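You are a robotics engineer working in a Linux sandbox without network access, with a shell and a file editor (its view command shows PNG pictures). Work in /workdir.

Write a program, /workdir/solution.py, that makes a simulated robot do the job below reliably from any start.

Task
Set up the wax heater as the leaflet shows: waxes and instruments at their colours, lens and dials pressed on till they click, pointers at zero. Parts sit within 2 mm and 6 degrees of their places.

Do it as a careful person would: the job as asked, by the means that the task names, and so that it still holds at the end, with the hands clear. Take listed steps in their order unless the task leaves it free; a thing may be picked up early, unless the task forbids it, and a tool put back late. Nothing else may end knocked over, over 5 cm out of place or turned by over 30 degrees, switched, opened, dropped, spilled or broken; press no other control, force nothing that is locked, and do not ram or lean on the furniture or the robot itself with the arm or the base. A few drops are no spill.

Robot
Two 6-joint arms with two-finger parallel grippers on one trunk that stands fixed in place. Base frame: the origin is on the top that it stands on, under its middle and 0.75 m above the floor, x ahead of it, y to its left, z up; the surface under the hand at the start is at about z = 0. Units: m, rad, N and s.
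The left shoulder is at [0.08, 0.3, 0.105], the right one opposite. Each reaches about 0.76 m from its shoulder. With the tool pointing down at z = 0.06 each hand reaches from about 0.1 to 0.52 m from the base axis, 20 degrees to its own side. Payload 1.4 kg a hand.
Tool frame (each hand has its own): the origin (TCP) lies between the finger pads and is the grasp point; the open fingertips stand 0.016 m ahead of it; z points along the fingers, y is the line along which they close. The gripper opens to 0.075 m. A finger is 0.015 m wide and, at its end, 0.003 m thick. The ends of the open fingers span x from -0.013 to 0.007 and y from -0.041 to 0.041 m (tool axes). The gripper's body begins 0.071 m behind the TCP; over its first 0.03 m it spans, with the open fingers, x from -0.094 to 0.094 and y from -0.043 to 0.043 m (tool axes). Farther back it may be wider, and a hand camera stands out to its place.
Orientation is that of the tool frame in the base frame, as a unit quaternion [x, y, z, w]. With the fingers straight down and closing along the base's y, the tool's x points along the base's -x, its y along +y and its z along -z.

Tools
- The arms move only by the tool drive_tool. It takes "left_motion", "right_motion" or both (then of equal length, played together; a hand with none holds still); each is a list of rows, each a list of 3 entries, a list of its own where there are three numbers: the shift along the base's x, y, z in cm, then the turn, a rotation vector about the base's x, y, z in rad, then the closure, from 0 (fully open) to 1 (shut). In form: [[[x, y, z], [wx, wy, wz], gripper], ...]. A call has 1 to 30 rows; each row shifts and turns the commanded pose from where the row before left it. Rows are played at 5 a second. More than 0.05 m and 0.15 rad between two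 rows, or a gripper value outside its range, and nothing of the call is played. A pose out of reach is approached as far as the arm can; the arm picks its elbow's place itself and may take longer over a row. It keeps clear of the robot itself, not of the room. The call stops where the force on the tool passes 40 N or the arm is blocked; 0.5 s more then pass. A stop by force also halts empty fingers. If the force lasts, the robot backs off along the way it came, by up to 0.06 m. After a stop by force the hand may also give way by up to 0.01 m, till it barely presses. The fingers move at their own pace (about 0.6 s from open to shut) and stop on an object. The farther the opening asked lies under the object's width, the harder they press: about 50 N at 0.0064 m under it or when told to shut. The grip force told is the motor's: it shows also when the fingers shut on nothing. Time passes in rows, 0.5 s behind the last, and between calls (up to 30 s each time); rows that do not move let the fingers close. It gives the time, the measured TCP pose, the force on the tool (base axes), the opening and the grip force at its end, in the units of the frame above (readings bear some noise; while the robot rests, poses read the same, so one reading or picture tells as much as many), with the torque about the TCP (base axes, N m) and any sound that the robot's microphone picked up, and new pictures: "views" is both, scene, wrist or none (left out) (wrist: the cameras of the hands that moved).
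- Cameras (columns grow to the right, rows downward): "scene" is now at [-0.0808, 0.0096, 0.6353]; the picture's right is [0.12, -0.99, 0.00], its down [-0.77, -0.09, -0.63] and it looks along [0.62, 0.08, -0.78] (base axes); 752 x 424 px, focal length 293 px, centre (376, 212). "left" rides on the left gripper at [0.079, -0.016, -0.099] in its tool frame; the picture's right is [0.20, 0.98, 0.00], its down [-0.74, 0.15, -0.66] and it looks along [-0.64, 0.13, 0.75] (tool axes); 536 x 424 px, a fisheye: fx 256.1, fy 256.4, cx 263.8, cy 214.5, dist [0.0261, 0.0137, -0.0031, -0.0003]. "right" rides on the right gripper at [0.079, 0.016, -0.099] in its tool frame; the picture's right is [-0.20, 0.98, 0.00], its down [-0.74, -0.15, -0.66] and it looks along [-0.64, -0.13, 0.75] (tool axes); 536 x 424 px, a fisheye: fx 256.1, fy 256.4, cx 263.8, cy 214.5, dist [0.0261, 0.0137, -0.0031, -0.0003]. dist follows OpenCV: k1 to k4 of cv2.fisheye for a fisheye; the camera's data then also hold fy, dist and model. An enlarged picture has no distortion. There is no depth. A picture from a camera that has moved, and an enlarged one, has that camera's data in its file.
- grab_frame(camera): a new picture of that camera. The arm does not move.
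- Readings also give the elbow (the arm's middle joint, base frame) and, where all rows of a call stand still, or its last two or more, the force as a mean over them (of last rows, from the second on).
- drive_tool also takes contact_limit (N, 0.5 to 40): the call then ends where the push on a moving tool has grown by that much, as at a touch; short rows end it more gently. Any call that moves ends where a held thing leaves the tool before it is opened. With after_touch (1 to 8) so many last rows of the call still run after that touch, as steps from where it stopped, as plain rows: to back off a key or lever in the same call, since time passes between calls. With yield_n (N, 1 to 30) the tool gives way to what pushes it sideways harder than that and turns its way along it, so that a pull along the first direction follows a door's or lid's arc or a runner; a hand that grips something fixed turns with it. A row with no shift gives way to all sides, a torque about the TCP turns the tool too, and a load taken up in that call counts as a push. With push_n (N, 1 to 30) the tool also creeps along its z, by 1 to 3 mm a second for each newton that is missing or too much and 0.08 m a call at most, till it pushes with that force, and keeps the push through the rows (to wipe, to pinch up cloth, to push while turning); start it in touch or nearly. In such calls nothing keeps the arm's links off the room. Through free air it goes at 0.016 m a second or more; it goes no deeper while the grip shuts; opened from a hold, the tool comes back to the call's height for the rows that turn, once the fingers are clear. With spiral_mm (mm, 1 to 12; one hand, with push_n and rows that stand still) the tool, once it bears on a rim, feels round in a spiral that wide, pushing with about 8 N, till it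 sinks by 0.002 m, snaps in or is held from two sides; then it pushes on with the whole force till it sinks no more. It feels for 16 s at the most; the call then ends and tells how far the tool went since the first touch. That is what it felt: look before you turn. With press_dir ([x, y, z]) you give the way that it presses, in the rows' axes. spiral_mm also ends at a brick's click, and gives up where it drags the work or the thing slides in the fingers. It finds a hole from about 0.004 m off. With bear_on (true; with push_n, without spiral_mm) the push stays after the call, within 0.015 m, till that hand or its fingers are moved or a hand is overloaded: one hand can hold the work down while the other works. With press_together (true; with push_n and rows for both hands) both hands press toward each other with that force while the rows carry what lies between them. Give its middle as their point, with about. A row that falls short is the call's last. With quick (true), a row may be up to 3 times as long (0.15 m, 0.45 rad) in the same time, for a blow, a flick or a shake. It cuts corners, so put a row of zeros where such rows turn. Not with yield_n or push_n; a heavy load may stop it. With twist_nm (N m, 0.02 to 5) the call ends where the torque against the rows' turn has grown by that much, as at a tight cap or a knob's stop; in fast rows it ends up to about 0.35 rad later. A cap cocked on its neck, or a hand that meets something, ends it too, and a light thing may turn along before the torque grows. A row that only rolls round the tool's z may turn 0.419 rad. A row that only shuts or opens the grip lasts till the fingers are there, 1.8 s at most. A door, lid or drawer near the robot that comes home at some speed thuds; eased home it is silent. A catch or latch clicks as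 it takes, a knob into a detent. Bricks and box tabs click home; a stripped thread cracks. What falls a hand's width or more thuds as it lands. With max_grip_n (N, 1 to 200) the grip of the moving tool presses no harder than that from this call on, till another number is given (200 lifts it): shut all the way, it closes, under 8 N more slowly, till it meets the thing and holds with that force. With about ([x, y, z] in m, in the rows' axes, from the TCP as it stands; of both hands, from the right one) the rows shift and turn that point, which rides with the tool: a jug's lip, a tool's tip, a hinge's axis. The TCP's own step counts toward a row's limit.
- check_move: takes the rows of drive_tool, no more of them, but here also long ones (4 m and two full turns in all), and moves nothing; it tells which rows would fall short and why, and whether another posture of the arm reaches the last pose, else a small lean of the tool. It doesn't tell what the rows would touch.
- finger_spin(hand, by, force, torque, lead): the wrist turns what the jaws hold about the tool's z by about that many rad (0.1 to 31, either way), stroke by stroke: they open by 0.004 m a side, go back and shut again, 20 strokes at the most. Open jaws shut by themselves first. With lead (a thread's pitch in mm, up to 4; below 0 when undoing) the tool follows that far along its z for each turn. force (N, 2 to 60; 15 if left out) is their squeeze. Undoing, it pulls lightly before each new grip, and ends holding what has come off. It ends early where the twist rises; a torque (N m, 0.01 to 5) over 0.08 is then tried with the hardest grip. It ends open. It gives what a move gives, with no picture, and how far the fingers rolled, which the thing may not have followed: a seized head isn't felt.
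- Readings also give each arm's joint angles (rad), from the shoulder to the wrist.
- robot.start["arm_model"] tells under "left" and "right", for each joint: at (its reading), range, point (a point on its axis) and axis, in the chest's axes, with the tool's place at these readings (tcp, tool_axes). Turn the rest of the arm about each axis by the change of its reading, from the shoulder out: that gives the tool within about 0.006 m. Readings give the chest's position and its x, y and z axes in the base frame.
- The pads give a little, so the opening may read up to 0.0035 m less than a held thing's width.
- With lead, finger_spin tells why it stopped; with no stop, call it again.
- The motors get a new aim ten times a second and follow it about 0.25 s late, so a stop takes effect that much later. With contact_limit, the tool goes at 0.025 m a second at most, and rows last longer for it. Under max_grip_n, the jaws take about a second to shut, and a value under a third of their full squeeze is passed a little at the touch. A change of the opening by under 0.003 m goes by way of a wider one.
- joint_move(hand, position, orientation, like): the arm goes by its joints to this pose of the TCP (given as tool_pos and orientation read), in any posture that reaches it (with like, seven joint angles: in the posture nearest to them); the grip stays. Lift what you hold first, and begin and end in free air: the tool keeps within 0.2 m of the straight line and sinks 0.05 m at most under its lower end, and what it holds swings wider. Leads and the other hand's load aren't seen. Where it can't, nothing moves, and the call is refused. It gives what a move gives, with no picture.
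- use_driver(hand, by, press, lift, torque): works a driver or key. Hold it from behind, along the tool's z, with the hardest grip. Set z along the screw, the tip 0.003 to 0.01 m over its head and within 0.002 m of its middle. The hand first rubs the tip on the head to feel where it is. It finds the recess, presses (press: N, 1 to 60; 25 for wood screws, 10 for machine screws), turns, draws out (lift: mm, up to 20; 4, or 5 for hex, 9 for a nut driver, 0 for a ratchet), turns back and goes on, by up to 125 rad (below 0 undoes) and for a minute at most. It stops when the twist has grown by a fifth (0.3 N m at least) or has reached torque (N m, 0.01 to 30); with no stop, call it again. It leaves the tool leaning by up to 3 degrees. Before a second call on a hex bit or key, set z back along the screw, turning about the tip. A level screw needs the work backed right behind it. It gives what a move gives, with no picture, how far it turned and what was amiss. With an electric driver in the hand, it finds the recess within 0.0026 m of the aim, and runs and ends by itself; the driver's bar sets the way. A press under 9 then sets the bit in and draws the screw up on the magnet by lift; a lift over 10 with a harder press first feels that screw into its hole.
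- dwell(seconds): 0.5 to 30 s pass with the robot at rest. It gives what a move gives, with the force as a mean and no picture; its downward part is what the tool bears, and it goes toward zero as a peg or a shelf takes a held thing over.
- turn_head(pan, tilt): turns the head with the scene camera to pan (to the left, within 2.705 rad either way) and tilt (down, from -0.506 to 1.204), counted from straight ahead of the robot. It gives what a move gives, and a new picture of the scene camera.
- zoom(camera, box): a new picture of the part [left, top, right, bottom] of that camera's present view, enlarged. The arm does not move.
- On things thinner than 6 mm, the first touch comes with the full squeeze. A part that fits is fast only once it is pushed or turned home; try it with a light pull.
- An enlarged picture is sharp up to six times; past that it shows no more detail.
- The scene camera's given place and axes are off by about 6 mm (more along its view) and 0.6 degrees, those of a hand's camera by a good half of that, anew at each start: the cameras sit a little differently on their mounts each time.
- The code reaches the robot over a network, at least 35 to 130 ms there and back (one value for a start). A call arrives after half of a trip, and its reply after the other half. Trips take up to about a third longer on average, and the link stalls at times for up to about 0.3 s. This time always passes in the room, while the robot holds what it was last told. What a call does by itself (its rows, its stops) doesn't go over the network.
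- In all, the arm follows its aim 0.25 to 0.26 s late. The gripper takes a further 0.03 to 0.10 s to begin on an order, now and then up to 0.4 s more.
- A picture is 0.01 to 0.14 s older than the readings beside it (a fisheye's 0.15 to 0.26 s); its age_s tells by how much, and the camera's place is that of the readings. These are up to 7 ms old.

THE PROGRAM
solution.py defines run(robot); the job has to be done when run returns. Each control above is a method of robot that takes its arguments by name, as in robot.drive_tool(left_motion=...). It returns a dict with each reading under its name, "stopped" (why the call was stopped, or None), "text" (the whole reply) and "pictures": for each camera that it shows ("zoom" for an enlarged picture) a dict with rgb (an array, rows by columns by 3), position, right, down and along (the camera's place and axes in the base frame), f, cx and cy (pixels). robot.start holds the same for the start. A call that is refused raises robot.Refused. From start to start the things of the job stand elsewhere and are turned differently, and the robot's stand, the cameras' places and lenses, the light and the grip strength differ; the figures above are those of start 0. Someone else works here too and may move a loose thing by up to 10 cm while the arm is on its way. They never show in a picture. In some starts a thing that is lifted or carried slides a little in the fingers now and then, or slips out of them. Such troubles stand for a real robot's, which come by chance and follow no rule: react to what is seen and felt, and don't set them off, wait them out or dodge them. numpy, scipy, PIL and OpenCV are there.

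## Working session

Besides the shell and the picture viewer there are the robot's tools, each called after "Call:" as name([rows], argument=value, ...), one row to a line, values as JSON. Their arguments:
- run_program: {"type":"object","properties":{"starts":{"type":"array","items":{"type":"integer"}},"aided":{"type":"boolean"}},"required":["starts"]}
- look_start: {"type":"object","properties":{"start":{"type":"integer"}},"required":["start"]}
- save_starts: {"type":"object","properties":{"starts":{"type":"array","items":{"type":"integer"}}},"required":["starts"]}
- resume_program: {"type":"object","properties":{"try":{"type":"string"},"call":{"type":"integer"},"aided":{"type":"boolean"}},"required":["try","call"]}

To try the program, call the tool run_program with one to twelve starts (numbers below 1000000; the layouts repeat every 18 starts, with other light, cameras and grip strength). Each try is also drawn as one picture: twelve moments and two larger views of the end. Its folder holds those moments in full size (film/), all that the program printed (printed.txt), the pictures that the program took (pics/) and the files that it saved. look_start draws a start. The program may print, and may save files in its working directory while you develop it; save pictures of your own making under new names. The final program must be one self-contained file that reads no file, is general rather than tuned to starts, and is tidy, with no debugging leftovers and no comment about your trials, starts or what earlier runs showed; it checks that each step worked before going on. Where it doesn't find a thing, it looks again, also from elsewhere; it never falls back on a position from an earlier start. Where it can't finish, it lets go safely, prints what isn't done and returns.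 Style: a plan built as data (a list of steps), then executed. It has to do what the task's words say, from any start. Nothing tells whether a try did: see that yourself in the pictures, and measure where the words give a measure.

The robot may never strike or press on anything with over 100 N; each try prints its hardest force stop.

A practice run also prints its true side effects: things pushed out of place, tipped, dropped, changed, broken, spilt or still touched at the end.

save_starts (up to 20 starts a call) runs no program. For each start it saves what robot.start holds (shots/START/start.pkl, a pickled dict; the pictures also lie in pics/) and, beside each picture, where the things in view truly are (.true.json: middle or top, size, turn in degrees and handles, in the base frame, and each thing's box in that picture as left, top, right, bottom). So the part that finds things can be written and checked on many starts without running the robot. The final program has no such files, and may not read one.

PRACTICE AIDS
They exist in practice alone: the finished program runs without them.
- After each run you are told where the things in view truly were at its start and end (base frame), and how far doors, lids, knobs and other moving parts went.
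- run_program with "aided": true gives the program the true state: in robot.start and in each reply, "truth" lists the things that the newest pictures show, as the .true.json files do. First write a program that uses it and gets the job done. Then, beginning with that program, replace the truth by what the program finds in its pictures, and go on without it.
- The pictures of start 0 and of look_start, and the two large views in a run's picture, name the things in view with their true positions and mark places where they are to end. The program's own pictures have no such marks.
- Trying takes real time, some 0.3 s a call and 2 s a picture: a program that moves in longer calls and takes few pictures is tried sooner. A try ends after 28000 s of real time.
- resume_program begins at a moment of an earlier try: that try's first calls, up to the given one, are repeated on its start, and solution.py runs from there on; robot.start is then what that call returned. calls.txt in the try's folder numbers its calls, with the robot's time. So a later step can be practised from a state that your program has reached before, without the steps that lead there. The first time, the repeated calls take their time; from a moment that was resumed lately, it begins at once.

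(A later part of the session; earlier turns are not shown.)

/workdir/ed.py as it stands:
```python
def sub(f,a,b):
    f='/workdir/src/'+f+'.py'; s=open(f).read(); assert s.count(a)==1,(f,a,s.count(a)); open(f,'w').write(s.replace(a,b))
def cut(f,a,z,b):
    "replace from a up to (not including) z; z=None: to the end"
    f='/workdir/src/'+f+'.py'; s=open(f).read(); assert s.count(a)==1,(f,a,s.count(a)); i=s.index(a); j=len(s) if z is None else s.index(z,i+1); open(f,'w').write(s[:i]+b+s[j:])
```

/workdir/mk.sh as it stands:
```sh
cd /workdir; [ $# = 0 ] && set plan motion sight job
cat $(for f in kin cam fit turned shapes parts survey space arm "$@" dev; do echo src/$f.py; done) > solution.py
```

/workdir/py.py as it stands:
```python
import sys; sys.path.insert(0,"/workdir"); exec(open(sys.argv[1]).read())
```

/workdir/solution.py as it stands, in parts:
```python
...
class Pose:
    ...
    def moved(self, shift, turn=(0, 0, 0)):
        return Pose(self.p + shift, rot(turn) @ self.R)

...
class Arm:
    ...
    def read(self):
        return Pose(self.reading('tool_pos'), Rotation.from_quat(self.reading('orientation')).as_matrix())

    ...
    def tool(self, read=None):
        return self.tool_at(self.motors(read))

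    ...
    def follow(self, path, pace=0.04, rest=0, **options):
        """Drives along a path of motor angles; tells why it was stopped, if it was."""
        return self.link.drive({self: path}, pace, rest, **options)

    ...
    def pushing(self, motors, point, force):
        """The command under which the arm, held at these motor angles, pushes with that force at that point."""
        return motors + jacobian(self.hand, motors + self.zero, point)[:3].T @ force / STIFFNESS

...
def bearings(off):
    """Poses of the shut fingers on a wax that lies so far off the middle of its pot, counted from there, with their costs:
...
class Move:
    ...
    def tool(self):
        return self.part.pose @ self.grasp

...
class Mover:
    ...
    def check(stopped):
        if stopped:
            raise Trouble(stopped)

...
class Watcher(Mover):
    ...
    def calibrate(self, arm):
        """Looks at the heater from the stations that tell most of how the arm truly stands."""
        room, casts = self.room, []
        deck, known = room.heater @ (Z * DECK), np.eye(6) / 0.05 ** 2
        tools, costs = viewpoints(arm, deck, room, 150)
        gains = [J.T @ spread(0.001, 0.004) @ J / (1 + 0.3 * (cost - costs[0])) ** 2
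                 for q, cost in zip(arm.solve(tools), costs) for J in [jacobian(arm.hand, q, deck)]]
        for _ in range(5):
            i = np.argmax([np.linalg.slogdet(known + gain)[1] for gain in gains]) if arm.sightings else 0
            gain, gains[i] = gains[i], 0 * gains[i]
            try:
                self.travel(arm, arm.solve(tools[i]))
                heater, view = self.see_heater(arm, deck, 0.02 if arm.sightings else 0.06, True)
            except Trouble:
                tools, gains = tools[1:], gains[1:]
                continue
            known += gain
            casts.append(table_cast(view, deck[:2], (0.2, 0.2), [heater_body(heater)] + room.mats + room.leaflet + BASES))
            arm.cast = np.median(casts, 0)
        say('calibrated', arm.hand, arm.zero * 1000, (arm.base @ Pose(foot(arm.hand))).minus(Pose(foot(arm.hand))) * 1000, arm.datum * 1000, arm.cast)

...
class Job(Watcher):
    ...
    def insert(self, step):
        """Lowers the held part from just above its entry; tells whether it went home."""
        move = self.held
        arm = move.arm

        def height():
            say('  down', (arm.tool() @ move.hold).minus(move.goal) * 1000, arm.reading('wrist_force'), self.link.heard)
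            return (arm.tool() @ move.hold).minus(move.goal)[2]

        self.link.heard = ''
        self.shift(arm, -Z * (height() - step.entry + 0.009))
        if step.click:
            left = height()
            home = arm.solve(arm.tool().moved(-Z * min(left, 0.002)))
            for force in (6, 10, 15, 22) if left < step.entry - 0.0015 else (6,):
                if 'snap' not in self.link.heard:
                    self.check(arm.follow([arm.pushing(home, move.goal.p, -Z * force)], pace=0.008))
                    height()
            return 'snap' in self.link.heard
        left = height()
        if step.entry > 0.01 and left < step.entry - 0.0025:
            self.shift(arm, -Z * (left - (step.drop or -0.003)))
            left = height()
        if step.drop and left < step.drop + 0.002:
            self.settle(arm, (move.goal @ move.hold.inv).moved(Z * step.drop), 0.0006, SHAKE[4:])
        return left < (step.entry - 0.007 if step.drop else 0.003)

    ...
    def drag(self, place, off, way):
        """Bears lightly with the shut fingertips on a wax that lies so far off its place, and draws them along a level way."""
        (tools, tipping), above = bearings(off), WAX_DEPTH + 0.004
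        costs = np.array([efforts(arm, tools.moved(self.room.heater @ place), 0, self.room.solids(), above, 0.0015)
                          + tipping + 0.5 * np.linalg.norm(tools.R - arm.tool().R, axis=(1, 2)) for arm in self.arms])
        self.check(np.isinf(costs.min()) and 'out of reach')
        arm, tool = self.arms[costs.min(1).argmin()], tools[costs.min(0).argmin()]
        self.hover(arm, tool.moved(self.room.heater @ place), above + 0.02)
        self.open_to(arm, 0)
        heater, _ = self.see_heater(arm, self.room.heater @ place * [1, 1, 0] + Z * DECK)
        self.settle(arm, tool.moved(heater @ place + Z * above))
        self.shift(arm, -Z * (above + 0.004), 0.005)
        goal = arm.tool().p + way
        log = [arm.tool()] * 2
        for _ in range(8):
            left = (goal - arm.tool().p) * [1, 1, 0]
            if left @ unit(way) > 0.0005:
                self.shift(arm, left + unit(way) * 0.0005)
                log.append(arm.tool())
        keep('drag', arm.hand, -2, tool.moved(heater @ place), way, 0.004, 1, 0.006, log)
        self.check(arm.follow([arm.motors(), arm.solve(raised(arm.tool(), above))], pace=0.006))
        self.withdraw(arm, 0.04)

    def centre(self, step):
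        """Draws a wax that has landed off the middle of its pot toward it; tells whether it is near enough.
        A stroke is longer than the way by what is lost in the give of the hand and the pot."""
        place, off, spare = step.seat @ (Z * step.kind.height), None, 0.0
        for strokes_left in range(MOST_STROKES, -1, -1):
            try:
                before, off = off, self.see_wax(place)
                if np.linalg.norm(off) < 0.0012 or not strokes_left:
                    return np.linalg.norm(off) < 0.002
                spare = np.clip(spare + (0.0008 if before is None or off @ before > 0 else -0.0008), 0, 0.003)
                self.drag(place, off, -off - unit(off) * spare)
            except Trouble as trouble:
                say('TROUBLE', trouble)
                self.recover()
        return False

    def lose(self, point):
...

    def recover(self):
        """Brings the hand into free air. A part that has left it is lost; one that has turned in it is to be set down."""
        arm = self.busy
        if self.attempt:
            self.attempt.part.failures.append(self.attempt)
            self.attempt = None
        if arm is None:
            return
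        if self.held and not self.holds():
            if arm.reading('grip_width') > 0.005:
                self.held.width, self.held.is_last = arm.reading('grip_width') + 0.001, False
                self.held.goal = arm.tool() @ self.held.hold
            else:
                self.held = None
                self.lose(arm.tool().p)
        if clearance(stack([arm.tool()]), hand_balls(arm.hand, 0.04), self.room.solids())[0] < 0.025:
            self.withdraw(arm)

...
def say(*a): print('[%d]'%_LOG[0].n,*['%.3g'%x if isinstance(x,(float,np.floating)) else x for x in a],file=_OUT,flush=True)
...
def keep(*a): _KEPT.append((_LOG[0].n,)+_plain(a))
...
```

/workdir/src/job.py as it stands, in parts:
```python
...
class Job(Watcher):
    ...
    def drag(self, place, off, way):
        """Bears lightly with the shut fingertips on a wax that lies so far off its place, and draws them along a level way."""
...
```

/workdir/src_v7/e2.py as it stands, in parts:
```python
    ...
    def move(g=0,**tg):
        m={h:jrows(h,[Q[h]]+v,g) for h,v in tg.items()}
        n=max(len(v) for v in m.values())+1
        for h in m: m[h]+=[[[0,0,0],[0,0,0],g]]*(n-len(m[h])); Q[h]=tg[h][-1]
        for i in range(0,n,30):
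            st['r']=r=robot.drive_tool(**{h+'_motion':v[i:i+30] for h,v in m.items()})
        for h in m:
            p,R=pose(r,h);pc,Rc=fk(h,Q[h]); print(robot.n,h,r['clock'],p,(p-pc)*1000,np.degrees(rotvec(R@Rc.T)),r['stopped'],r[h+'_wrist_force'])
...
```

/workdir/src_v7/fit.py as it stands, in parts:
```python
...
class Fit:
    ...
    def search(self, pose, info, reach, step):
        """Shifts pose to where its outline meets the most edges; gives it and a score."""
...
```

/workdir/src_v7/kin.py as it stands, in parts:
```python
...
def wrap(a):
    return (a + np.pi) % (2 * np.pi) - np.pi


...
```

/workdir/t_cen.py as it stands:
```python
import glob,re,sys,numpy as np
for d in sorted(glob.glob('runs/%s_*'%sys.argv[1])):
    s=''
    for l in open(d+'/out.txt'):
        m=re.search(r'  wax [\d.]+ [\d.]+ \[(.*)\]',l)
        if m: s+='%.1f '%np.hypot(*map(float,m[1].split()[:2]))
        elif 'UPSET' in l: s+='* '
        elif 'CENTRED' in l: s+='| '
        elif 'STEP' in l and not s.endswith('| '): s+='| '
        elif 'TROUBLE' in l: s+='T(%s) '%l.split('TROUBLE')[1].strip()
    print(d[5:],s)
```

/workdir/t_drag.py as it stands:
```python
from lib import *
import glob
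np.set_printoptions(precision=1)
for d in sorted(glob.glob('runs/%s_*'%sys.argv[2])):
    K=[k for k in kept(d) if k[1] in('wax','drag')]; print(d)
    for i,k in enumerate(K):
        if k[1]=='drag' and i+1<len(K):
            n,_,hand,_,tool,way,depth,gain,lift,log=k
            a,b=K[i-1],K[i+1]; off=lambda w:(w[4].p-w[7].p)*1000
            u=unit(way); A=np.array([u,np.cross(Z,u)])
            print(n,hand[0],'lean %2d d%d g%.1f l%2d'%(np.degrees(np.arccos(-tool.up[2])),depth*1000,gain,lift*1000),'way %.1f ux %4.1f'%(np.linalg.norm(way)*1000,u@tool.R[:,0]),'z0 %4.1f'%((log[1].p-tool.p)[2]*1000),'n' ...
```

Call:
run_program(starts=[1,8,14])

```text
start 1: the program ran to its end; ended at 747 s after 533 calls; force stops 0; side effects: none; picture: runs/023_start1/film.png
truly, at the start (base frame, m): wax heater middle [0.371, -0.14, 0.028], turned -91.0 degrees; steel wax pot middle [0.384, 0.192, 0.027], turned 143.0 degrees; red wax plug middle [0.538, 0.251, 0.013], turned -84.0 degrees; clear pot lid middle [0.357, -0.001, 0.015], turned -10.0 degrees; steel wax pot middle [0.369, 0.09, 0.027], turned -141.0 degrees; pink wax plug middle [0.505, 0.167, 0.013], turned -12.0 degrees; clear pot lid middle [0.306, 0.147, 0.02], turned -95.0 degrees; steel wax pot middle [0.376, 0.308, 0.019], turned -54.0 degrees; blue wax plug middle [0.148, 0.248, 0.013], turned -56.0 degrees; clear pot lid middle [0.472, 0.247, 0.02], turned 44.0 degrees; steel wax pot middle [0.453, 0.082, 0.027], turned -84.0 degrees; green wax plug middle [0.213, -0.047, 0.013], turned -2.0 degrees; clear pot lid middle [0.123, -0.025, 0.012], turned 6.0 degrees; instrument stand middle [0.155, -0.164, 0.015], turned -125.0 degrees; orange waxing instrument middle [0.455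, -0.41, 0.062], turned -90.0 degrees; purple waxing instrument middle [0.455, -0.48, 0.062], turned -90.0 degrees
truly, at the end (base frame, m): wax heater middle [0.371, -0.14, 0.028], turned -91.0 degrees; steel wax pot middle [0.384, 0.192, 0.027], turned 143.0 degrees; red wax plug middle [0.374, -0.061, 0.041], turned -96.0 degrees; clear pot lid middle [0.357, -0.002, 0.015], turned -10.0 degrees; steel wax pot middle [0.374, -0.061, 0.043], turned -21.0 degrees; pink wax plug middle [0.505, 0.167, 0.013], turned -12.0 degrees; clear pot lid middle [0.306, 0.147, 0.02], turned -95.0 degrees; steel wax pot middle [0.376, 0.308, 0.019], turned -54.0 degrees; blue wax plug middle [0.148, 0.248, 0.013], turned -56.0 degrees; clear pot lid middle [0.472, 0.247, 0.02], turned 44.0 degrees; steel wax pot middle [0.372, -0.219, 0.043], turned -114.0 degrees; green wax plug middle [0.371, -0.219, 0.041], turned -79.0 degrees; clear pot lid middle [0.123, -0.025, 0.012], turned 6.0 degrees; instrument stand middle [0.155, -0.164, 0.015], turned -125.0 degrees; orange waxing instrument middle [0.455, -0.41, 0.062], turned -90.0 degrees; purple waxing instrument middle [0.455, -0.48, 0.062], turned -90.0 degrees

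start 8: the program ran to its end; ended at 731 s after 505 calls; force stops 0; side effects: none; picture: runs/023_start8/film.png
truly, at the start (base frame, m): wax heater middle [0.334, -0.219, 0.028], turned 5.0 degrees; steel wax pot middle [0.247, 0.215, 0.019], turned -1.0 degrees; red wax plug middle [0.54, 0.027, 0.013], turned -17.0 degrees; clear pot lid middle [0.111, -0.057, 0.012], turned 93.0 degrees; steel wax pot middle [0.22, -0.067, 0.024], turned 104.0 degrees; pink wax plug middle [0.362, 0.015, 0.021], turned 93.0 degrees; clear pot lid middle [0.296, -0.065, 0.02], turned -176.0 degrees; steel wax pot middle [0.578, 0.213, 0.019], turned -43.0 degrees; blue wax plug middle [0.451, -0.342, 0.013], turned 163.0 degrees; clear pot lid middle [0.176, 0.069, 0.012], turned 72.0 degrees; steel wax pot middle [0.283, 0.023, 0.027], turned 145.0 degrees; green wax plug middle [0.114, 0.044, 0.013], turned -96.0 degrees; clear pot lid middle [0.344, 0.116, 0.02], turned 137.0 degrees; instrument stand middle [0.392, -0.407, 0.023], turned 84.0 degrees; orange waxing instrument middle [0.455, -0.51, 0.062], turned -90.0 degrees; purple waxing instrument middle [0.455, -0.58, 0.062], turned -90.0 degrees
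truly, at the end (base frame, m): wax heater middle [0.334, -0.219, 0.028], turned 5.0 degrees; steel wax pot middle [0.247, 0.215, 0.019], turned -1.0 degrees; red wax plug middle [0.255, -0.224, 0.041], turned 63.0 degrees; clear pot lid middle [0.111, -0.057, 0.012], turned 93.0 degrees; steel wax pot middle [0.257, -0.223, 0.043], turned 3.0 degrees; pink wax plug middle [0.362, 0.015, 0.021], turned 93.0 degrees; clear pot lid middle [0.296, -0.065, 0.02], turned -176.0 degrees; steel wax pot middle [0.578, 0.213, 0.019], turned -43.0 degrees; blue wax plug middle [0.451, -0.342, 0.013], turned 163.0 degrees; clear pot lid middle [0.176, 0.069, 0.012], turned 72.0 degrees; steel wax pot middle [0.413, -0.21, 0.043], turned 106.0 degrees; green wax plug middle [0.412, -0.21, 0.041], turned -166.0 degrees; clear pot lid middle [0.344, 0.116, 0.02], turned 137.0 degrees; instrument stand middle [0.392, -0.407, 0.023], turned 84.0 degrees; orange waxing instrument middle [0.455, -0.51, 0.062], turned -90.0 degrees; purple waxing instrument middle [0.455, -0.58, 0.062], turned -90.0 degrees

start 14: the program ran to its end; ended at 784 s after 517 calls; force stops 0; side effects: none; picture: runs/023_start14/film.png
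truly, at the start (base frame, m): wax heater middle [0.385, -0.232, 0.028], turned -83.0 degrees; steel wax pot middle [0.272, 0.02, 0.027], turned 116.0 degrees; red wax plug middle [0.474, 0.067, 0.021], turned -150.0 degrees; clear pot lid middle [0.161, -0.066, 0.012], turned -166.0 degrees; steel wax pot middle [0.09, 0.127, 0.019], turned 174.0 degrees; pink wax plug middle [0.409, 0.227, 0.013], turned -74.0 degrees; clear pot lid middle [0.183, 0.003, 0.012], turned -147.0 degrees; steel wax pot middle [0.47, -0.051, 0.027], turned 78.0 degrees; blue wax plug middle [0.223, -0.244, 0.013], turned 95.0 degrees; clear pot lid middle [0.172, 0.181, 0.012], turned 166.0 degrees; steel wax pot middle [0.128, -0.142, 0.019], turned -80.0 degrees; green wax plug middle [0.308, 0.084, 0.021], turned -90.0 degrees; clear pot lid middle [0.551, 0.095, 0.012], turned -57.0 degrees; instrument stand middle [0.446, -0.649, 0.022], turned -39.0 degrees; orange waxing instrument middle [0.459, -0.516, 0.062], turned -90.0 degrees; purple waxing instrument middle [0.459, -0.586, 0.062], turned -90.0 degrees
truly, at the end (base frame, m): wax heater middle [0.385, -0.232, 0.028], turned -83.0 degrees; steel wax pot middle [0.272, 0.02, 0.027], turned 116.0 degrees; red wax plug middle [0.379, -0.155, 0.041], turned -38.0 degrees; clear pot lid middle [0.161, -0.066, 0.012], turned -166.0 degrees; steel wax pot middle [0.09, 0.127, 0.019], turned 174.0 degrees; pink wax plug middle [0.409, 0.227, 0.013], turned -74.0 degrees; clear pot lid middle [0.183, 0.003, 0.012], turned -147.0 degrees; steel wax pot middle [0.378, -0.155, 0.043], turned 72.0 degrees; blue wax plug middle [0.223, -0.244, 0.013], turned 95.0 degrees; clear pot lid middle [0.172, 0.181, 0.012], turned 166.0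 degrees; steel wax pot middle [0.395, -0.309, 0.043], turned -116.0 degrees; green wax plug middle [0.396, -0.309, 0.041], turned -147.0 degrees; clear pot lid middle [0.551, 0.095, 0.012], turned -57.0 degrees; instrument stand middle [0.446, -0.649, 0.022], turned -39.0 degrees; orange waxing instrument middle [0.459, -0.516, 0.062], turned -90.0 degrees; purple waxing instrument middle [0.459, -0.586, 0.062], turned -90.0 degrees
```

```bash
cd /workdir; python3 t_cen.py 023; python3 py.py t_drag.py 023 > /tmp/drag.txt; python3 - <<'EOF'
import re,numpy as np
R=[]
for l in open('/tmp/drag.txt'):
    m=re.search(r'lean +(\d+).*way ([\d.]+) ux +([-\d.]+) z0 +([-\d.]+) n (\d) finger \[(.*?)\] dz +([-\d.]+) wax \[(.*?)\] now ([\d.]+)',l)
    if m: R.append([float(x) for g in m.groups() for x in g.split()])
R=np.array(R); lost=R[:,5]-R[:,8]; m=R[:,10]<2.3
print(len(R),'lost (not ending at the wall)',np.sort(lost[m]).round(1),'\nside',R[m,9].std().round(2),'z0',np.sort(R[:,3])[[0,1,2,-3,-2,-1]],'dz',np.sort(R[:,7])[[0,1,2,-3,-2,-1]])
EOF
```

```text
023_start1 | 0.7 | T(no plug where it was seen) | 0.5 | 0.9 * 2.3 0.8 | 0.4 * 2.6 0.7 | 0.7 * 2.4 0.5 | 1.0 * 2.7 0.9 | 1.0 * 2.1 0.5 | 0.5 * 2.7 0.2 | 0.2 * 2.6 1.2 1.8 0.3 | 0.4 * 2.7 2.8 0.6 | 0.6 * 2.4 0.4 | 0.3 * 2.3 0.5 | 0.5 * 2.1 1.2 | 0.4 * 2.7 0.5 | 0.4 * 1.8 1.9 1.1 | 
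023_start14 | T(stopped in row 8 (right hand): the held thing left the tool; the commanded pose is now the measured one) | T(the pot is not in the hand) | 2.7 1.7 1.0 | 0.6 | 1.3 * 2.8 0.7 | 0.4 * 2.5 0.9 | 0.9 * 2.7 1.0 | 0.7 * 1.4 2.0 1.4 0.1 | 0.1 * 2.9 0.8 | 1.1 * 3.0 0.5 | 0.4 * 2.8 0.1 | 0.8 * 2.8 0.3 | 0.5 * 2.1 2.5 1.0 | 0.4 * 3.1 3.1 1.3 0.8 | 0.8 * 2.7 0.7 | 1.1 * 2.9 2.8 0.8 | 
023_start8 | 0.5 | 1.3 1.2 | 0.6 * 2.4 0.9 | 1.3 * 2.9 1.2 | 1.2 * 2.9 0.7 | 0.9 * 2.5 1.6 0.5 | 0.5 * 2.5 0.5 | 0.6 * 2.5 0.2 | 0.2 * 2.9 1.3 1.3 0.2 | 0.5 * 2.6 0.2 | 0.3 * 2.6 0.5 | 0.2 * 2.8 0.1 | 0.2 * 2.6 0.2 | 0.4 * 2.7 0.9 | 0.9 * 2.8 0.9 | 
87 lost (not ending at the wall) [-0.2  0.1  0.1  0.2  0.2  0.4  0.5  0.5  0.5  0.5  0.5  0.5  0.5  0.6
  0.7  0.7  0.7  0.7  0.8  0.8  0.8  0.8  0.8  0.8  0.9  0.9  0.9  0.9
  0.9  1.   1.1  1.1  1.1  1.1  1.1  1.3  1.3  1.3  1.4  1.4  1.4  1.5
  1.5  1.6  1.6  1.7  1.8  1.8  1.8  1.9  2.   2.   2.1  2.3] 
side 0.63 z0 [-1.1 -0.9 -0.8  0.4  0.5  0.5] dz [-0.9 -0.8 -0.6  0.4  0.4  0.4]
```

```bash
cd /workdir; cp -r src src_v8
cat strip.py; python3 strip.py; wc solution.py; python3 -m pyflakes solution.py 2>&1 | head; head -40 solution.py; grep -n "say\|keep(\|log\b" solution.py
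```

```text
# builds the final solution.py: no development logging
import re,ast
mods='kin cam fit turned shapes parts survey space arm plan motion sight job'.split()
s=''.join(open(f'/workdir/src/{m}.py').read() for m in mods)
s=''.join(l for l in s.splitlines(True) if not re.match(r'\s*(say|keep)\(',l))
ast.parse(s); assert not re.search(r'\bsay\(|[^_.]\bkeep\(',s)
open('/workdir/solution.py','w').write(s); print(len(s.splitlines()),'lines')
2400 lines
  2400  16360 124983 solution.py
python3.13: No module named pyflakes
import copy
import functools

import cv2
import numpy as np
from scipy.spatial.transform import Rotation

# ---------------------------------------------------------------- geometry
X, Y, Z = np.eye(3)
DOWN = np.diag([-1.0, 1.0, -1.0])
SIDE = {'left': 1.0, 'right': -1.0}
LOW = np.array([-2.583, -1.536, 0.55, -1.536, 0.035, -2.059])
HIGH = np.array([3.019, 2.059, 3.054, 1.536, 3.107, 2.059])
SHOULDER_R, SHOULDER_Z, UPPER, FORE, WRIST = 0.02, 0.105, 0.264, (0.245, 0.06), 0.074
TOOL = np.array([0.044, 0.0, 0.1663])


def rot(v):
    return cv2.Rodrigues(np.asarray(v, float))[0]


def rotvec(R):
    return Rotation.from_matrix(R).as_rotvec()


def unit(v):
    return np.asarray(v, float) / np.linalg.norm(v)


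def wrap(a):
    return (a + np.pi) % (2 * np.pi) - np.pi


class Pose:
    """A place and axes, or an array of them."""

    def __init__(self, p, R=np.eye(3)):
        self.p, self.R = np.array(p, float), np.array(R, float)

    def __matmul__(self, other):
281:    step = np.log(np.divide(inner, outer))
716:    log = np.log(rgb + 4.0)
717:    return log[..., ::2] - log[..., 1:2]
749:        self.change = np.log(self.rgb + 8) - np.log(usual + 8.0)
853:    return float((np.linalg.norm(chroma_of(rgb) - view.cast - STEEL_CHROMA, axis=1) < 0.07).mean() * min(1, np.log(light / dark) / 0.2))
2288:        log = [arm.tool()] * 2
2293:                log.append(arm.tool())
```

```bash
cd /workdir; cat > /tmp/e.py <<'EOF'
from ed import *
sub('job',"        log = [arm.tool()] * 2\n","")
sub('job',"                log.append(arm.tool())\n","")
sub('job',"        keep('drag', arm.hand, -2, tool.moved(heater @ place), way, 0.004, 1, 0.006, log)\n","")
sub('job',"""                    self.check(arm.follow([arm.pushing(home, move.goal.p, -Z * force)], pace=0.008))
                    height()
""","""                    self.check(arm.follow([arm.pushing(home, move.goal.p, -Z * force)], pace=0.008))
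                    say('  pressed', force, height())
""")
sub('job',"""                say('TROUBLE', trouble)
                self.recover()
        return False""","""                self.recover(trouble)
        return False""")
sub('job',"""                say('TROUBLE', trouble)
                self.recover()

    def finish""","""                self.recover(trouble)

    def finish""")
sub('job',"""            except Trouble:
                self.recover()
""","""            except Trouble as trouble:
                self.recover(trouble)
""")
sub('job',"    def recover(self):","    def recover(self, trouble):")
sub('job',"""is to be set down.\"\"\"
        arm = self.busy
""","""is to be set down.\"\"\"
        print('Setback:', trouble)
        say('TROUBLE', trouble)
        arm = self.busy
""")
EOF
PYTHONPATH=. python3 /tmp/e.py; python3 strip.py; cat > lint.py <<'EOF'
import ast,re,collections
s=open('/workdir/solution.py').read(); t=ast.parse(s)
cnt=collections.Counter(re.findall(r'[A-Za-z_]\w*',re.sub(r'""".*?"""|#.*','',s,flags=re.S*0)))
defs=set()
for n in ast.walk(t):
    if isinstance(n,(ast.FunctionDef,ast.ClassDef)): defs.add(n.name)
    if isinstance(n,ast.Name) and isinstance(n.ctx,ast.Store): defs.add(n.id)
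    if isinstance(n,ast.Attribute) and isinstance(n.ctx,ast.Store): defs.add(n.attr)
print('once:',[d for d in defs if cnt[d]<2 and not d.startswith('__')])
loads={n.attr for n in ast.walk(t) if isinstance(n,ast.Attribute) and isinstance(n.ctx,ast.Load)}
print('attrs never read:',{n.attr for n in ast.walk(t) if isinstance(n,ast.Attribute) and isinstance(n.ctx,ast.Store)}-loads)
for f in ast.walk(t):
    if isinstance(f,ast.FunctionDef):
        st={n.id for n in ast.walk(f) if isinstance(n,ast.Name) and isinstance(n.ctx,ast.Store)}|{a.arg for a in f.args.args}
        ld={n.id for n in ast.walk(f) if isinstance(n,ast.Name) and isinstance(n.ctx,ast.Load)}
        u=st-ld-{'_','self'}
        if u: print(f.name,f.lineno,u)
print('longest',sorted(len(l) for l in s.splitlines())[-5:])
EOF
python3 lint.py; sh mk.sh; python3 -c "import solution" && rm -f out.txt
```

```text
2398 lines
once: ['wrap']
attrs never read: {'slack'}
purity 856 {'P'}
edges 477 {'eye'}
edges 548 {'eye'}
longest [151, 153, 153, 155, 156]
```

```bash
cd /workdir; cat > /tmp/e.py <<'EOF'
from ed import *
cut('kin',"def wrap(a):","class Pose","")
EOF
PYTHONPATH=. python3 /tmp/e.py; grep -n "def purity" -A12 src/survey.py; grep -n "wrap(" src/*.py | head; sh mk.sh; python3 -c "import solution" && rm -f out.txt
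```

```text
148:def purity(fit, kind):
149-    """The share of the fitted part's inside that has the part's colour."""
150-    if kind is POT:
151-        return steeliness(fit)
152-    view = fit.view
153-    P, u, n, tones = fit.lay(fit.pose)
154-    marked = (tones == fit.tones[MARKED]).all(1)
155-    if not marked.any() or kind is LENS and is_wrong_end(fit):
156-        return 0.3 * marked.any()
157-    at = (u + n * 0.002 * fit.scale(fit.pose.p))[marked]
158-    inside = sample(view.blurred(1), at[None])[0]
159-    chroma = chroma_of(inside) - view.cast
160-    if kind.colour == 'dark':
src/e3.py:56:        yaw=az if name!='stand' else az+wrap(2*(np.radians(t['yaw'])-az))/2
```

Call:
run_program(starts=[93,96,98,99,101,102,103,105,106])

```text
start 93: the program ran to its end; ended at 1017 s after 595 calls; force stops 0; side effects: none; picture: runs/024_start93/film.png
truly, at the start (base frame, m): wax heater middle [0.385, 0.008, 0.028], turned -92.0 degrees; red wax plug middle [0.52, 0.376, 0.013], turned 85.0 degrees; steel wax pot middle [0.436, 0.47, 0.019], turned 139.0 degrees; pink wax plug middle [0.333, 0.45, 0.013], turned 179.0 degrees; clear pot lid middle [0.245, -0.004, 0.012], turned 98.0 degrees; steel wax pot middle [0.277, 0.32, 0.027], turned -165.0 degrees; blue wax plug middle [0.545, 0.296, 0.013], turned 61.0 degrees; clear pot lid middle [0.254, 0.1, 0.012], turned 145.0 degrees; steel wax pot middle [0.179, 0.13, 0.019], turned 151.0 degrees; green wax plug middle [0.339, 0.231, 0.021], turned 28.0 degrees; clear pot lid middle [0.371, 0.367, 0.02], turned 69.0 degrees; instrument stand middle [0.38, -0.437, 0.015], turned 3.0 degrees; orange waxing instrument middle [0.433, -0.256, 0.062], turned -91.0 degrees; purple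 waxing instrument middle [0.432, -0.326, 0.062], turned -91.0 degrees; teal waxing instrument middle [0.434, -0.186, 0.062], turned -91.0 degrees; heater dial middle [0.246, -0.213, 0.016], turned -23.0 degrees
truly, at the end (base frame, m): wax heater middle [0.385, 0.007, 0.028], turned -92.0 degrees; steel wax pot middle [0.384, -0.071, 0.043], turned 157.0 degrees; red wax plug middle [0.389, 0.086, 0.041], turned 101.0 degrees; clear pot lid middle [0.386, -0.018, 0.068], turned 102.0 degrees; steel wax pot middle [0.387, -0.018, 0.043], turned 74.0 degrees; pink wax plug middle [0.389, 0.033, 0.041], turned -171.0 degrees; clear pot lid middle [0.389, 0.032, 0.068], turned 96.0 degrees; steel wax pot middle [0.389, 0.033, 0.043], turned -77.0 degrees; blue wax plug middle [0.386, -0.019, 0.041], turned 29.0 degrees; clear pot lid middle [0.389, 0.084, 0.068], turned 143.0 degrees; steel wax pot middle [0.389, 0.085, 0.043], turned 162.0 degrees; green wax plug middle [0.383, -0.071, 0.041], turned 121.0 degrees; clear pot lid middle [0.383, -0.071, 0.068], turned 7.0 degrees; instrument stand middle [0.438, 0.005, 0.061], turned -92.0 degrees; orange waxing instrument middle [0.439, 0.041, 0.106], turned -62.0 degrees; purple waxing instrument middle [0.438, 0.005, 0.106], turned -48.0 degrees
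The wax heater is set up.

start 96: the program ran to its end; ended at 904 s after 542 calls; force stops 0; side effects: none; picture: runs/024_start96/film.png
truly, at the start (base frame, m): wax heater middle [0.402, -0.223, 0.028], turned -94.0 degrees; steel wax pot middle [0.32, 0.019, 0.027], turned -162.0 degrees; red wax plug middle [0.404, -0.069, 0.021], turned 0.0 degrees; clear pot lid middle [0.116, 0.15, 0.012], turned -3.0 degrees; steel wax pot middle [0.274, 0.223, 0.019], turned -178.0 degrees; pink wax plug middle [0.272, -0.078, 0.021], turned 90.0 degrees; clear pot lid middle [0.111, -0.114, 0.012], turned 26.0 degrees; steel wax pot middle [0.196, -0.171, 0.019], turned 59.0 degrees; blue wax plug middle [0.481, -0.036, 0.021], turned 32.0 degrees; clear pot lid middle [0.566, 0.149, 0.012], turned 72.0 degrees; steel wax pot middle [0.508, 0.017, 0.023], turned 9.0 degrees; green wax plug middle [0.09, 0.043, 0.013], turned -78.0 degrees; clear pot lid middle [0.218, -0.331, 0.012], turned 68.0 degrees; instrument stand middle [0.523, -0.571, 0.015], turned 106.0 degrees; orange waxing instrument middle [0.434, -0.535, 0.062], turned -83.0 degrees; purple waxing instrument middle [0.443, -0.605, 0.062], turned -83.0 degrees
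truly, at the end (base frame, m): wax heater middle [0.402, -0.223, 0.028], turned -94.0 degrees; steel wax pot middle [0.409, -0.144, 0.043], turned 164.0 degrees; red wax plug middle [0.409, -0.145, 0.041], turned -19.0 degrees; clear pot lid middle [0.402, -0.249, 0.068], turned -81.0 degrees; steel wax pot middle [0.402, -0.248, 0.043], turned -33.0 degrees; clear pot lid middle [0.406, -0.196, 0.068], turned -38.0 degrees; steel wax pot middle [0.406, -0.197, 0.043], turned 145.0 degrees; blue wax plug middle [0.402, -0.249, 0.041], turned -3.0 degrees; clear pot lid middle [0.399, -0.301, 0.068], turned -17.0 degrees; steel wax pot middle [0.399, -0.301, 0.043], turned -174.0 degrees; green wax plug middle [0.398, -0.301, 0.041], turned 38.0 degrees; clear pot lid middle [0.409, -0.145, 0.068], turned 139.0 degrees; instrument stand middle [0.453, -0.226, 0.061], turned -94.0 degrees; orange waxing instrument middle [0.456, -0.19, 0.106], turned -43.0 degrees; purple waxing instrument middle [0.454, -0.226, 0.106], turned -57.0 degrees; teal waxing instrument middle [0.451, -0.262, 0.106], turned -43.0 degrees
Setback: out of reach
The wax heater is set up.

start 98: the program ran to its end; ended at 822 s after 517 calls; force stops 0; side effects: none; picture: runs/024_start98/film.png
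truly, at the start (base frame, m): wax heater middle [0.334, -0.219, 0.028], turned 5.0 degrees; steel wax pot middle [0.247, 0.215, 0.019], turned -1.0 degrees; red wax plug middle [0.54, 0.027, 0.013], turned -17.0 degrees; clear pot lid middle [0.111, -0.057, 0.012], turned 93.0 degrees; steel wax pot middle [0.22, -0.067, 0.024], turned 104.0 degrees; pink wax plug middle [0.362, 0.015, 0.021], turned 93.0 degrees; clear pot lid middle [0.296, -0.065, 0.02], turned -176.0 degrees; steel wax pot middle [0.578, 0.213, 0.019], turned -43.0 degrees; blue wax plug middle [0.451, -0.342, 0.013], turned 163.0 degrees; clear pot lid middle [0.176, 0.069, 0.012], turned 72.0 degrees; steel wax pot middle [0.283, 0.023, 0.027], turned 145.0 degrees; green wax plug middle [0.114, 0.044, 0.013], turned -96.0 degrees; clear pot lid middle [0.344, 0.116, 0.02], turned 137.0 degrees; instrument stand middle [0.392, -0.407, 0.023], turned 84.0 degrees; orange waxing instrument middle [0.455, -0.51, 0.062], turned -90.0 degrees; purple waxing instrument middle [0.455, -0.58, 0.062], turned -90.0 degrees
truly, at the end (base frame, m): wax heater middle [0.334, -0.219, 0.028], turned 5.0 degrees; steel wax pot middle [0.36, -0.215, 0.043], turned -56.0 degrees; red wax plug middle [0.258, -0.222, 0.041], turned -52.0 degrees; clear pot lid middle [0.309, -0.219, 0.068], turned 53.0 degrees; steel wax pot middle [0.256, -0.223, 0.043], turned 20.0 degrees; pink wax plug middle [0.308, -0.22, 0.041], turned 68.0 degrees; clear pot lid middle [0.257, -0.223, 0.068], turned 174.0 degrees; steel wax pot middle [0.412, -0.21, 0.043], turned -178.0 degrees; blue wax plug middle [0.361, -0.215, 0.041], turned -165.0 degrees; clear pot lid middle [0.412, -0.21, 0.068], turned 31.0 degrees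; steel wax pot middle [0.309, -0.219, 0.043], turned 106.0 degrees; green wax plug middle [0.413, -0.21, 0.041], turned -166.0 degrees; clear pot lid middle [0.36, -0.215, 0.068], turned 96.0 degrees; instrument stand middle [0.33, -0.167, 0.061], turned 5.0 degrees; orange waxing instrument middle [0.294, -0.169, 0.106], turned -26.0 degrees; purple waxing instrument middle [0.33, -0.166, 0.106], turned -56.0 degrees
Setback: no dial where it was seen
The wax heater is set up.

start 99: the program ran to its end; ended at 885 s after 1100 calls; force stops 0; side effects: none; picture: runs/024_start99/film.png
truly, at the start (base frame, m): wax heater middle [0.357, -0.131, 0.028], turned -90.0 degrees; steel wax pot middle [0.411, 0.279, 0.024], turned -14.0 degrees; red wax plug middle [0.524, 0.158, 0.013], turned 75.0 degrees; clear pot lid middle [0.27, 0.122, 0.02], turned -164.0 degrees; steel wax pot middle [0.232, 0.327, 0.019], turned 158.0 degrees; pink wax plug middle [0.24, -0.041, 0.013], turned 56.0 degrees; clear pot lid middle [0.218, -0.113, 0.012], turned 74.0 degrees; steel wax pot middle [0.434, 0.134, 0.027], turned 14.0 degrees; blue wax plug middle [0.474, -0.088, 0.013], turned -159.0 degrees; clear pot lid middle [0.123, 0.162, 0.012], turned 148.0 degrees; steel wax pot middle [0.22, 0.25, 0.024], turned 96.0 degrees; green wax plug middle [0.52, 0.253, 0.013], turned 93.0 degrees; clear pot lid middle [0.206, -0.193, 0.012], turned 161.0 degrees; instrument stand middle [0.424, -0.582, 0.021], turned -155.0 degrees; orange waxing instrument middle [0.458, -0.445, 0.062], turned -91.0 degrees; purple waxing instrument middle [0.456, -0.515, 0.062], turned -91.0 degrees
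truly, at the end (base frame, m): wax heater middle [0.357, -0.131, 0.028], turned -90.0 degrees; steel wax pot middle [0.36, -0.157, 0.043], turned -93.0 degrees; red wax plug middle [0.36, -0.051, 0.041], turned 1.0 degrees; clear pot lid middle [0.36, -0.105, 0.068], turned 165.0 degrees; steel wax pot middle [0.36, -0.209, 0.043], turned 97.0 degrees; clear pot lid middle [0.36, -0.053, 0.068], turned -152.0 degrees; steel wax pot middle [0.36, -0.053, 0.043], turned -18.0 degrees; blue wax plug middle [0.359, -0.157, 0.041], turned -160.0 degrees; clear pot lid middle [0.36, -0.157, 0.068], turned 87.0 degrees; steel wax pot middle [0.36, -0.105, 0.043], turned -69.0 degrees; green wax plug middle [0.358, -0.208, 0.041], turned -110.0 degrees; clear pot lid middle [0.359, -0.209, 0.068], turned 39.0 degrees; instrument stand middle [0.424, -0.582, 0.021], turned -155.0 degrees; orange waxing instrument middle [0.458, -0.445, 0.062], turned -91.0 degrees; purple waxing instrument middle [0.456, -0.515, 0.062], turned -91.0 degrees; teal waxing instrument middle [0.46, -0.375, 0.062], turned -91.0 degrees
Setback: no way to reach the lens
Setback: no way to reach the lens

start 101: the program ran to its end; ended at 1167 s after 664 calls; force stops 0; side effects: none; picture: runs/024_start101/film.png
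truly, at the start (base frame, m): wax heater middle [0.365, -0.035, 0.028], turned -90.0 degrees; steel wax pot middle [0.16, 0.281, 0.019], turned -59.0 degrees; red wax plug middle [0.367, 0.178, 0.021], turned 101.0 degrees; clear pot lid middle [0.273, 0.428, 0.012], turned 52.0 degrees; steel wax pot middle [0.216, 0.207, 0.023], turned 79.0 degrees; pink wax plug middle [0.202, 0.288, 0.013], turned 85.0 degrees; clear pot lid middle [0.301, 0.289, 0.02], turned 162.0 degrees; steel wax pot middle [0.411, 0.247, 0.027], turned -84.0 degrees; blue wax plug middle [0.63, 0.198, 0.013], turned -21.0 degrees; clear pot lid middle [0.372, 0.361, 0.02], turned 126.0 degrees; steel wax pot middle [0.444, 0.347, 0.027], turned -41.0 degrees; green wax plug middle [0.492, 0.066, 0.013], turned -118.0 degrees; clear pot lid middle [0.229, 0.103, 0.015], turned 124.0 degrees; instrument stand middle [0.182, -0.08, 0.015], turned 48.0 degrees; orange waxing instrument middle [0.455, -0.31, 0.062], turned -90.0 degrees; teal waxing instrument middle [0.455, -0.24, 0.062], turned -90.0 degrees
truly, at the end (base frame, m): wax heater middle [0.365, -0.035, 0.028], turned -90.0 degrees; steel wax pot middle [0.367, -0.061, 0.043], turned 114.0 degrees; red wax plug middle [0.367, 0.042, 0.041], turned 69.0 degrees; clear pot lid middle [0.367, -0.113, 0.068], turned -97.0 degrees; steel wax pot middle [0.368, -0.009, 0.043], turned 136.0 degrees; pink wax plug middle [0.367, -0.009, 0.041], turned 48.0 degrees; clear pot lid middle [0.368, -0.009, 0.068], turned 87.0 degrees; steel wax pot middle [0.367, 0.043, 0.043], turned 35.0 degrees; blue wax plug middle [0.367, -0.062, 0.041], turned -64.0 degrees; clear pot lid middle [0.367, -0.062, 0.068], turned -159.0 degrees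; steel wax pot middle [0.367, -0.113, 0.043], turned 27.0 degrees; green wax plug middle [0.367, -0.113, 0.041], turned -150.0 degrees; clear pot lid middle [0.367, 0.043, 0.068], turned -176.0 degrees; instrument stand middle [0.418, -0.036, 0.061], turned -90.0 degrees; orange waxing instrument middle [0.417, 0.0, 0.106], turned -60.0 degrees; purple waxing instrument middle [0.417, -0.036, 0.106], turned -15.0 degrees
Setback: stopped in row 8 (left hand): the held thing left the tool; the commanded pose is now the measured one
Setback: the pot is not in the hand
Setback: no stand where it was seen
Setback: stopped in row 24 (left hand): the held thing left the tool; the commanded pose is now the measured one
The wax heater is set up.

start 102: the program ran to its end; ended at 1074 s after 695 calls; force stops 0; side effects: none; picture: runs/024_start102/film.png
truly, at the start (base frame, m): wax heater middle [0.345, -0.129, 0.028], turned -86.0 degrees; steel wax pot middle [0.162, 0.207, 0.019], turned -19.0 degrees; red wax plug middle [0.354, 0.24, 0.021], turned -21.0 degrees; clear pot lid middle [0.349, 0.359, 0.012], turned 86.0 degrees; steel wax pot middle [0.275, 0.113, 0.027], turned 36.0 degrees; pink wax plug middle [0.578, 0.139, 0.013], turned 100.0 degrees; clear pot lid middle [0.19, -0.006, 0.012], turned 2.0 degrees; steel wax pot middle [0.152, 0.273, 0.019], turned -155.0 degrees; blue wax plug middle [0.232, -0.207, 0.013], turned -17.0 degrees; clear pot lid middle [0.279, 0.179, 0.02], turned -172.0 degrees; steel wax pot middle [0.475, -0.047, 0.019], turned 159.0 degrees; green wax plug middle [0.548, 0.203, 0.013], turned -19.0 degrees; clear pot lid middle [0.453, 0.344, 0.012], turned 155.0 degrees; instrument stand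 middle [0.347, -0.345, 0.023], turned -103.0 degrees; orange waxing instrument middle [0.453, -0.396, 0.062], turned -86.0 degrees; purple waxing instrument middle [0.458, -0.466, 0.062], turned -86.0 degrees
truly, at the end (base frame, m): wax heater middle [0.345, -0.129, 0.028], turned -86.0 degrees; steel wax pot middle [0.35, -0.155, 0.043], turned -60.0 degrees; red wax plug middle [0.341, -0.052, 0.041], turned -52.0 degrees; clear pot lid middle [0.35, -0.155, 0.068], turned -29.0 degrees; steel wax pot middle [0.346, -0.103, 0.043], turned 25.0 degrees; pink wax plug middle [0.345, -0.105, 0.041], turned 72.0 degrees; clear pot lid middle [0.341, -0.05, 0.068], turned 5.0 degrees; steel wax pot middle [0.353, -0.206, 0.043], turned 90.0 degrees; clear pot lid middle [0.346, -0.103, 0.068], turned 34.0 degrees; steel wax pot middle [0.341, -0.05, 0.043], turned 177.0 degrees; green wax plug middle [0.354, -0.207, 0.041], turned -150.0 degrees; clear pot lid middle [0.353, -0.207, 0.068], turned 25.0 degrees; instrument stand middle [0.397, -0.126, 0.061], turned -86.0 degrees; orange waxing instrument middle [0.393, -0.09, 0.106], turned -37.0 degrees; purple waxing instrument middle [0.396, -0.125, 0.106], turned -51.0 degrees; teal waxing instrument middle [0.399, -0.162, 0.106], turned -58.0 degrees
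Setback: the hand is held up
Setback: no pot where it was seen
The wax heater is set up.

start 103: the program ran to its end; ended at 995 s after 593 calls; force stops 0; side effects: none; picture: runs/024_start103/film.png
truly, at the start (base frame, m): wax heater middle [0.388, -0.031, 0.028], turned -98.0 degrees; steel wax pot middle [0.499, 0.334, 0.024], turned 41.0 degrees; red wax plug middle [0.396, 0.287, 0.021], turned 3.0 degrees; clear pot lid middle [0.464, 0.453, 0.012], turned 111.0 degrees; steel wax pot middle [0.248, 0.179, 0.027], turned -73.0 degrees; pink wax plug middle [0.203, 0.267, 0.014], turned 90.0 degrees; clear pot lid middle [0.637, 0.219, 0.012], turned 80.0 degrees; steel wax pot middle [0.34, 0.325, 0.027], turned 30.0 degrees; blue wax plug middle [0.258, 0.05, 0.013], turned -41.0 degrees; clear pot lid middle [0.44, 0.209, 0.02], turned -77.0 degrees; steel wax pot middle [0.299, 0.255, 0.027], turned 154.0 degrees; green wax plug middle [0.249, 0.323, 0.021], turned 121.0 degrees; clear pot lid middle [0.256, 0.102, 0.016], turned -170.0 degrees; instrument stand middle [0.22, -0.107, 0.015], turned -30.0 degrees; orange waxing instrument middle [0.447, -0.345, 0.062], turned -92.0 degrees; purple waxing instrument middle [0.445, -0.415, 0.062], turned -92.0 degrees
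truly, at the end (base frame, m): wax heater middle [0.388, -0.031, 0.028], turned -98.0 degrees; steel wax pot middle [0.379, -0.108, 0.043], turned 106.0 degrees; red wax plug middle [0.401, 0.047, 0.041], turned -35.0 degrees; clear pot lid middle [0.387, -0.058, 0.068], turned -1.0 degrees; steel wax pot middle [0.402, 0.047, 0.043], turned -81.0 degrees; clear pot lid middle [0.38, -0.108, 0.068], turned -14.0 degrees; steel wax pot middle [0.387, -0.057, 0.043], turned -158.0 degrees; blue wax plug middle [0.387, -0.056, 0.041], turned 70.0 degrees; clear pot lid middle [0.396, -0.005, 0.068], turned -115.0 degrees; steel wax pot middle [0.395, -0.005, 0.043], turned 115.0 degrees; green wax plug middle [0.379, -0.109, 0.041], turned 174.0 degrees; clear pot lid middle [0.401, 0.047, 0.068], turned -134.0 degrees; instrument stand middle [0.44, -0.037, 0.061], turned -98.0 degrees; orange waxing instrument middle [0.445, -0.001, 0.106], turned -40.0 degrees; purple waxing instrument middle [0.44, -0.037, 0.106], turned -10.0 degrees; teal waxing instrument middle [0.435, -0.073, 0.106], turned -25.0 degrees
Setback: the lid is not in the hand
The wax heater is set up.

start 105: the program ran to its end; ended at 1033 s after 593 calls; force stops 0; side effects: none; picture: runs/024_start105/film.png
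truly, at the start (base frame, m): wax heater middle [0.399, 0.067, 0.028], turned -83.0 degrees; steel wax pot middle [0.506, 0.376, 0.023], turned -59.0 degrees; red wax plug middle [0.334, 0.5, 0.013], turned -2.0 degrees; clear pot lid middle [0.279, 0.553, 0.012], turned -70.0 degrees; steel wax pot middle [0.268, 0.421, 0.027], turned -37.0 degrees; pink wax plug middle [0.455, 0.277, 0.021], turned 42.0 degrees; clear pot lid middle [0.43, 0.46, 0.02], turned 25.0 degrees; steel wax pot middle [0.144, 0.222, 0.019], turned -79.0 degrees; blue wax plug middle [0.448, 0.226, 0.021], turned 47.0 degrees; clear pot lid middle [0.185, 0.295, 0.012], turned 90.0 degrees; green wax plug middle [0.326, 0.405, 0.021], turned 145.0 degrees; clear pot lid middle [0.242, 0.005, 0.012], turned -92.0 degrees; instrument stand middle [0.216, -0.3, 0.021], turned -36.0 degrees; orange waxing instrument middle [0.455, -0.21, 0.062], turned -90.0 degrees; purple waxing instrument middle [0.455, -0.28, 0.062], turned -90.0 degrees; teal waxing instrument middle [0.455, -0.14, 0.062], turned -90.0 degrees
truly, at the end (base frame, m): wax heater middle [0.399, 0.067, 0.028], turned -83.0 degrees; steel wax pot middle [0.41, -0.011, 0.043], turned -136.0 degrees; red wax plug middle [0.393, 0.145, 0.041], turned 83.0 degrees; clear pot lid middle [0.41, -0.011, 0.068], turned 177.0 degrees; steel wax pot middle [0.399, 0.093, 0.043], turned -89.0 degrees; pink wax plug middle [0.399, 0.093, 0.041], turned 147.0 degrees; clear pot lid middle [0.405, 0.042, 0.068], turned -27.0 degrees; steel wax pot middle [0.392, 0.144, 0.043], turned -103.0 degrees; blue wax plug middle [0.406, 0.042, 0.041], turned 54.0 degrees; clear pot lid middle [0.399, 0.094, 0.068], turned 37.0 degrees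; steel wax pot middle [0.405, 0.042, 0.043], turned 163.0 degrees; green wax plug middle [0.41, -0.01, 0.041], turned 122.0 degrees; clear pot lid middle [0.393, 0.144, 0.068], turned -73.0 degrees; instrument stand middle [0.451, 0.073, 0.061], turned -83.0 degrees; orange waxing instrument middle [0.446, 0.108, 0.106], turned -23.0 degrees; purple waxing instrument middle [0.451, 0.073, 0.106], turned -52.0 degrees
Setback: stopped in row 10 (right hand): the held thing left the tool; the commanded pose is now the measured one
Setback: the pot is not in the hand
The wax heater is set up.

start 106: the program ran to its end; ended at 969 s after 573 calls; force stops 0; side effects: none; picture: runs/024_start106/film.png
truly, at the start (base frame, m): wax heater middle [0.378, -0.03, 0.028], turned -88.0 degrees; steel wax pot middle [0.452, 0.446, 0.019], turned 27.0 degrees; red wax plug middle [0.095, 0.169, 0.013], turned -143.0 degrees; clear pot lid middle [0.161, 0.057, 0.012], turned -117.0 degrees; steel wax pot middle [0.483, 0.233, 0.027], turned 65.0 degrees; pink wax plug middle [0.383, 0.448, 0.013], turned 123.0 degrees; clear pot lid middle [0.287, 0.344, 0.02], turned 67.0 degrees; steel wax pot middle [0.345, 0.202, 0.027], turned -116.0 degrees; blue wax plug middle [0.407, 0.295, 0.021], turned -44.0 degrees; clear pot lid middle [0.311, 0.138, 0.02], turned 75.0 degrees; steel wax pot middle [0.5, 0.323, 0.024], turned 125.0 degrees; green wax plug middle [0.323, 0.409, 0.013], turned 71.0 degrees; clear pot lid middle [0.246, -0.048, 0.012], turned 31.0 degrees; instrument stand middle [0.324, -0.223, 0.023], turned -154.0 degrees; orange waxing instrument middle [0.444, -0.319, 0.062], turned -84.0 degrees; purple waxing instrument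 middle [0.452, -0.388, 0.062], turned -84.0 degrees
truly, at the end (base frame, m): wax heater middle [0.378, -0.03, 0.028], turned -88.0 degrees; steel wax pot middle [0.381, -0.055, 0.043], turned -33.0 degrees; clear pot lid middle [0.38, -0.056, 0.068], turned 65.0 degrees; steel wax pot middle [0.38, -0.004, 0.043], turned 30.0 degrees; pink wax plug middle [0.378, -0.004, 0.041], turned 35.0 degrees; clear pot lid middle [0.384, -0.108, 0.068], turned -35.0 degrees; steel wax pot middle [0.378, 0.047, 0.043], turned -159.0 degrees; blue wax plug middle [0.38, -0.057, 0.041], turned -16.0 degrees; clear pot lid middle [0.378, 0.047, 0.068], turned -73.0 degrees; steel wax pot middle [0.383, -0.108, 0.043], turned 132.0 degrees; green wax plug middle [0.384, -0.109, 0.041], turned 55.0 degrees; clear pot lid middle [0.38, -0.004, 0.068], turned 33.0 degrees; instrument stand middle [0.43, -0.029, 0.061], turned -88.0 degrees; orange waxing instrument middle [0.429, 0.007, 0.106], turned -51.0 degrees; purple waxing instrument middle [0.431, -0.029, 0.106], turned -22.0 degrees; teal waxing instrument middle [0.432, -0.065, 0.106], turned -74.0 degrees
Setback: the pot is not in the hand
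Setback: no pot where it was seen
The wax heater is set up.
```

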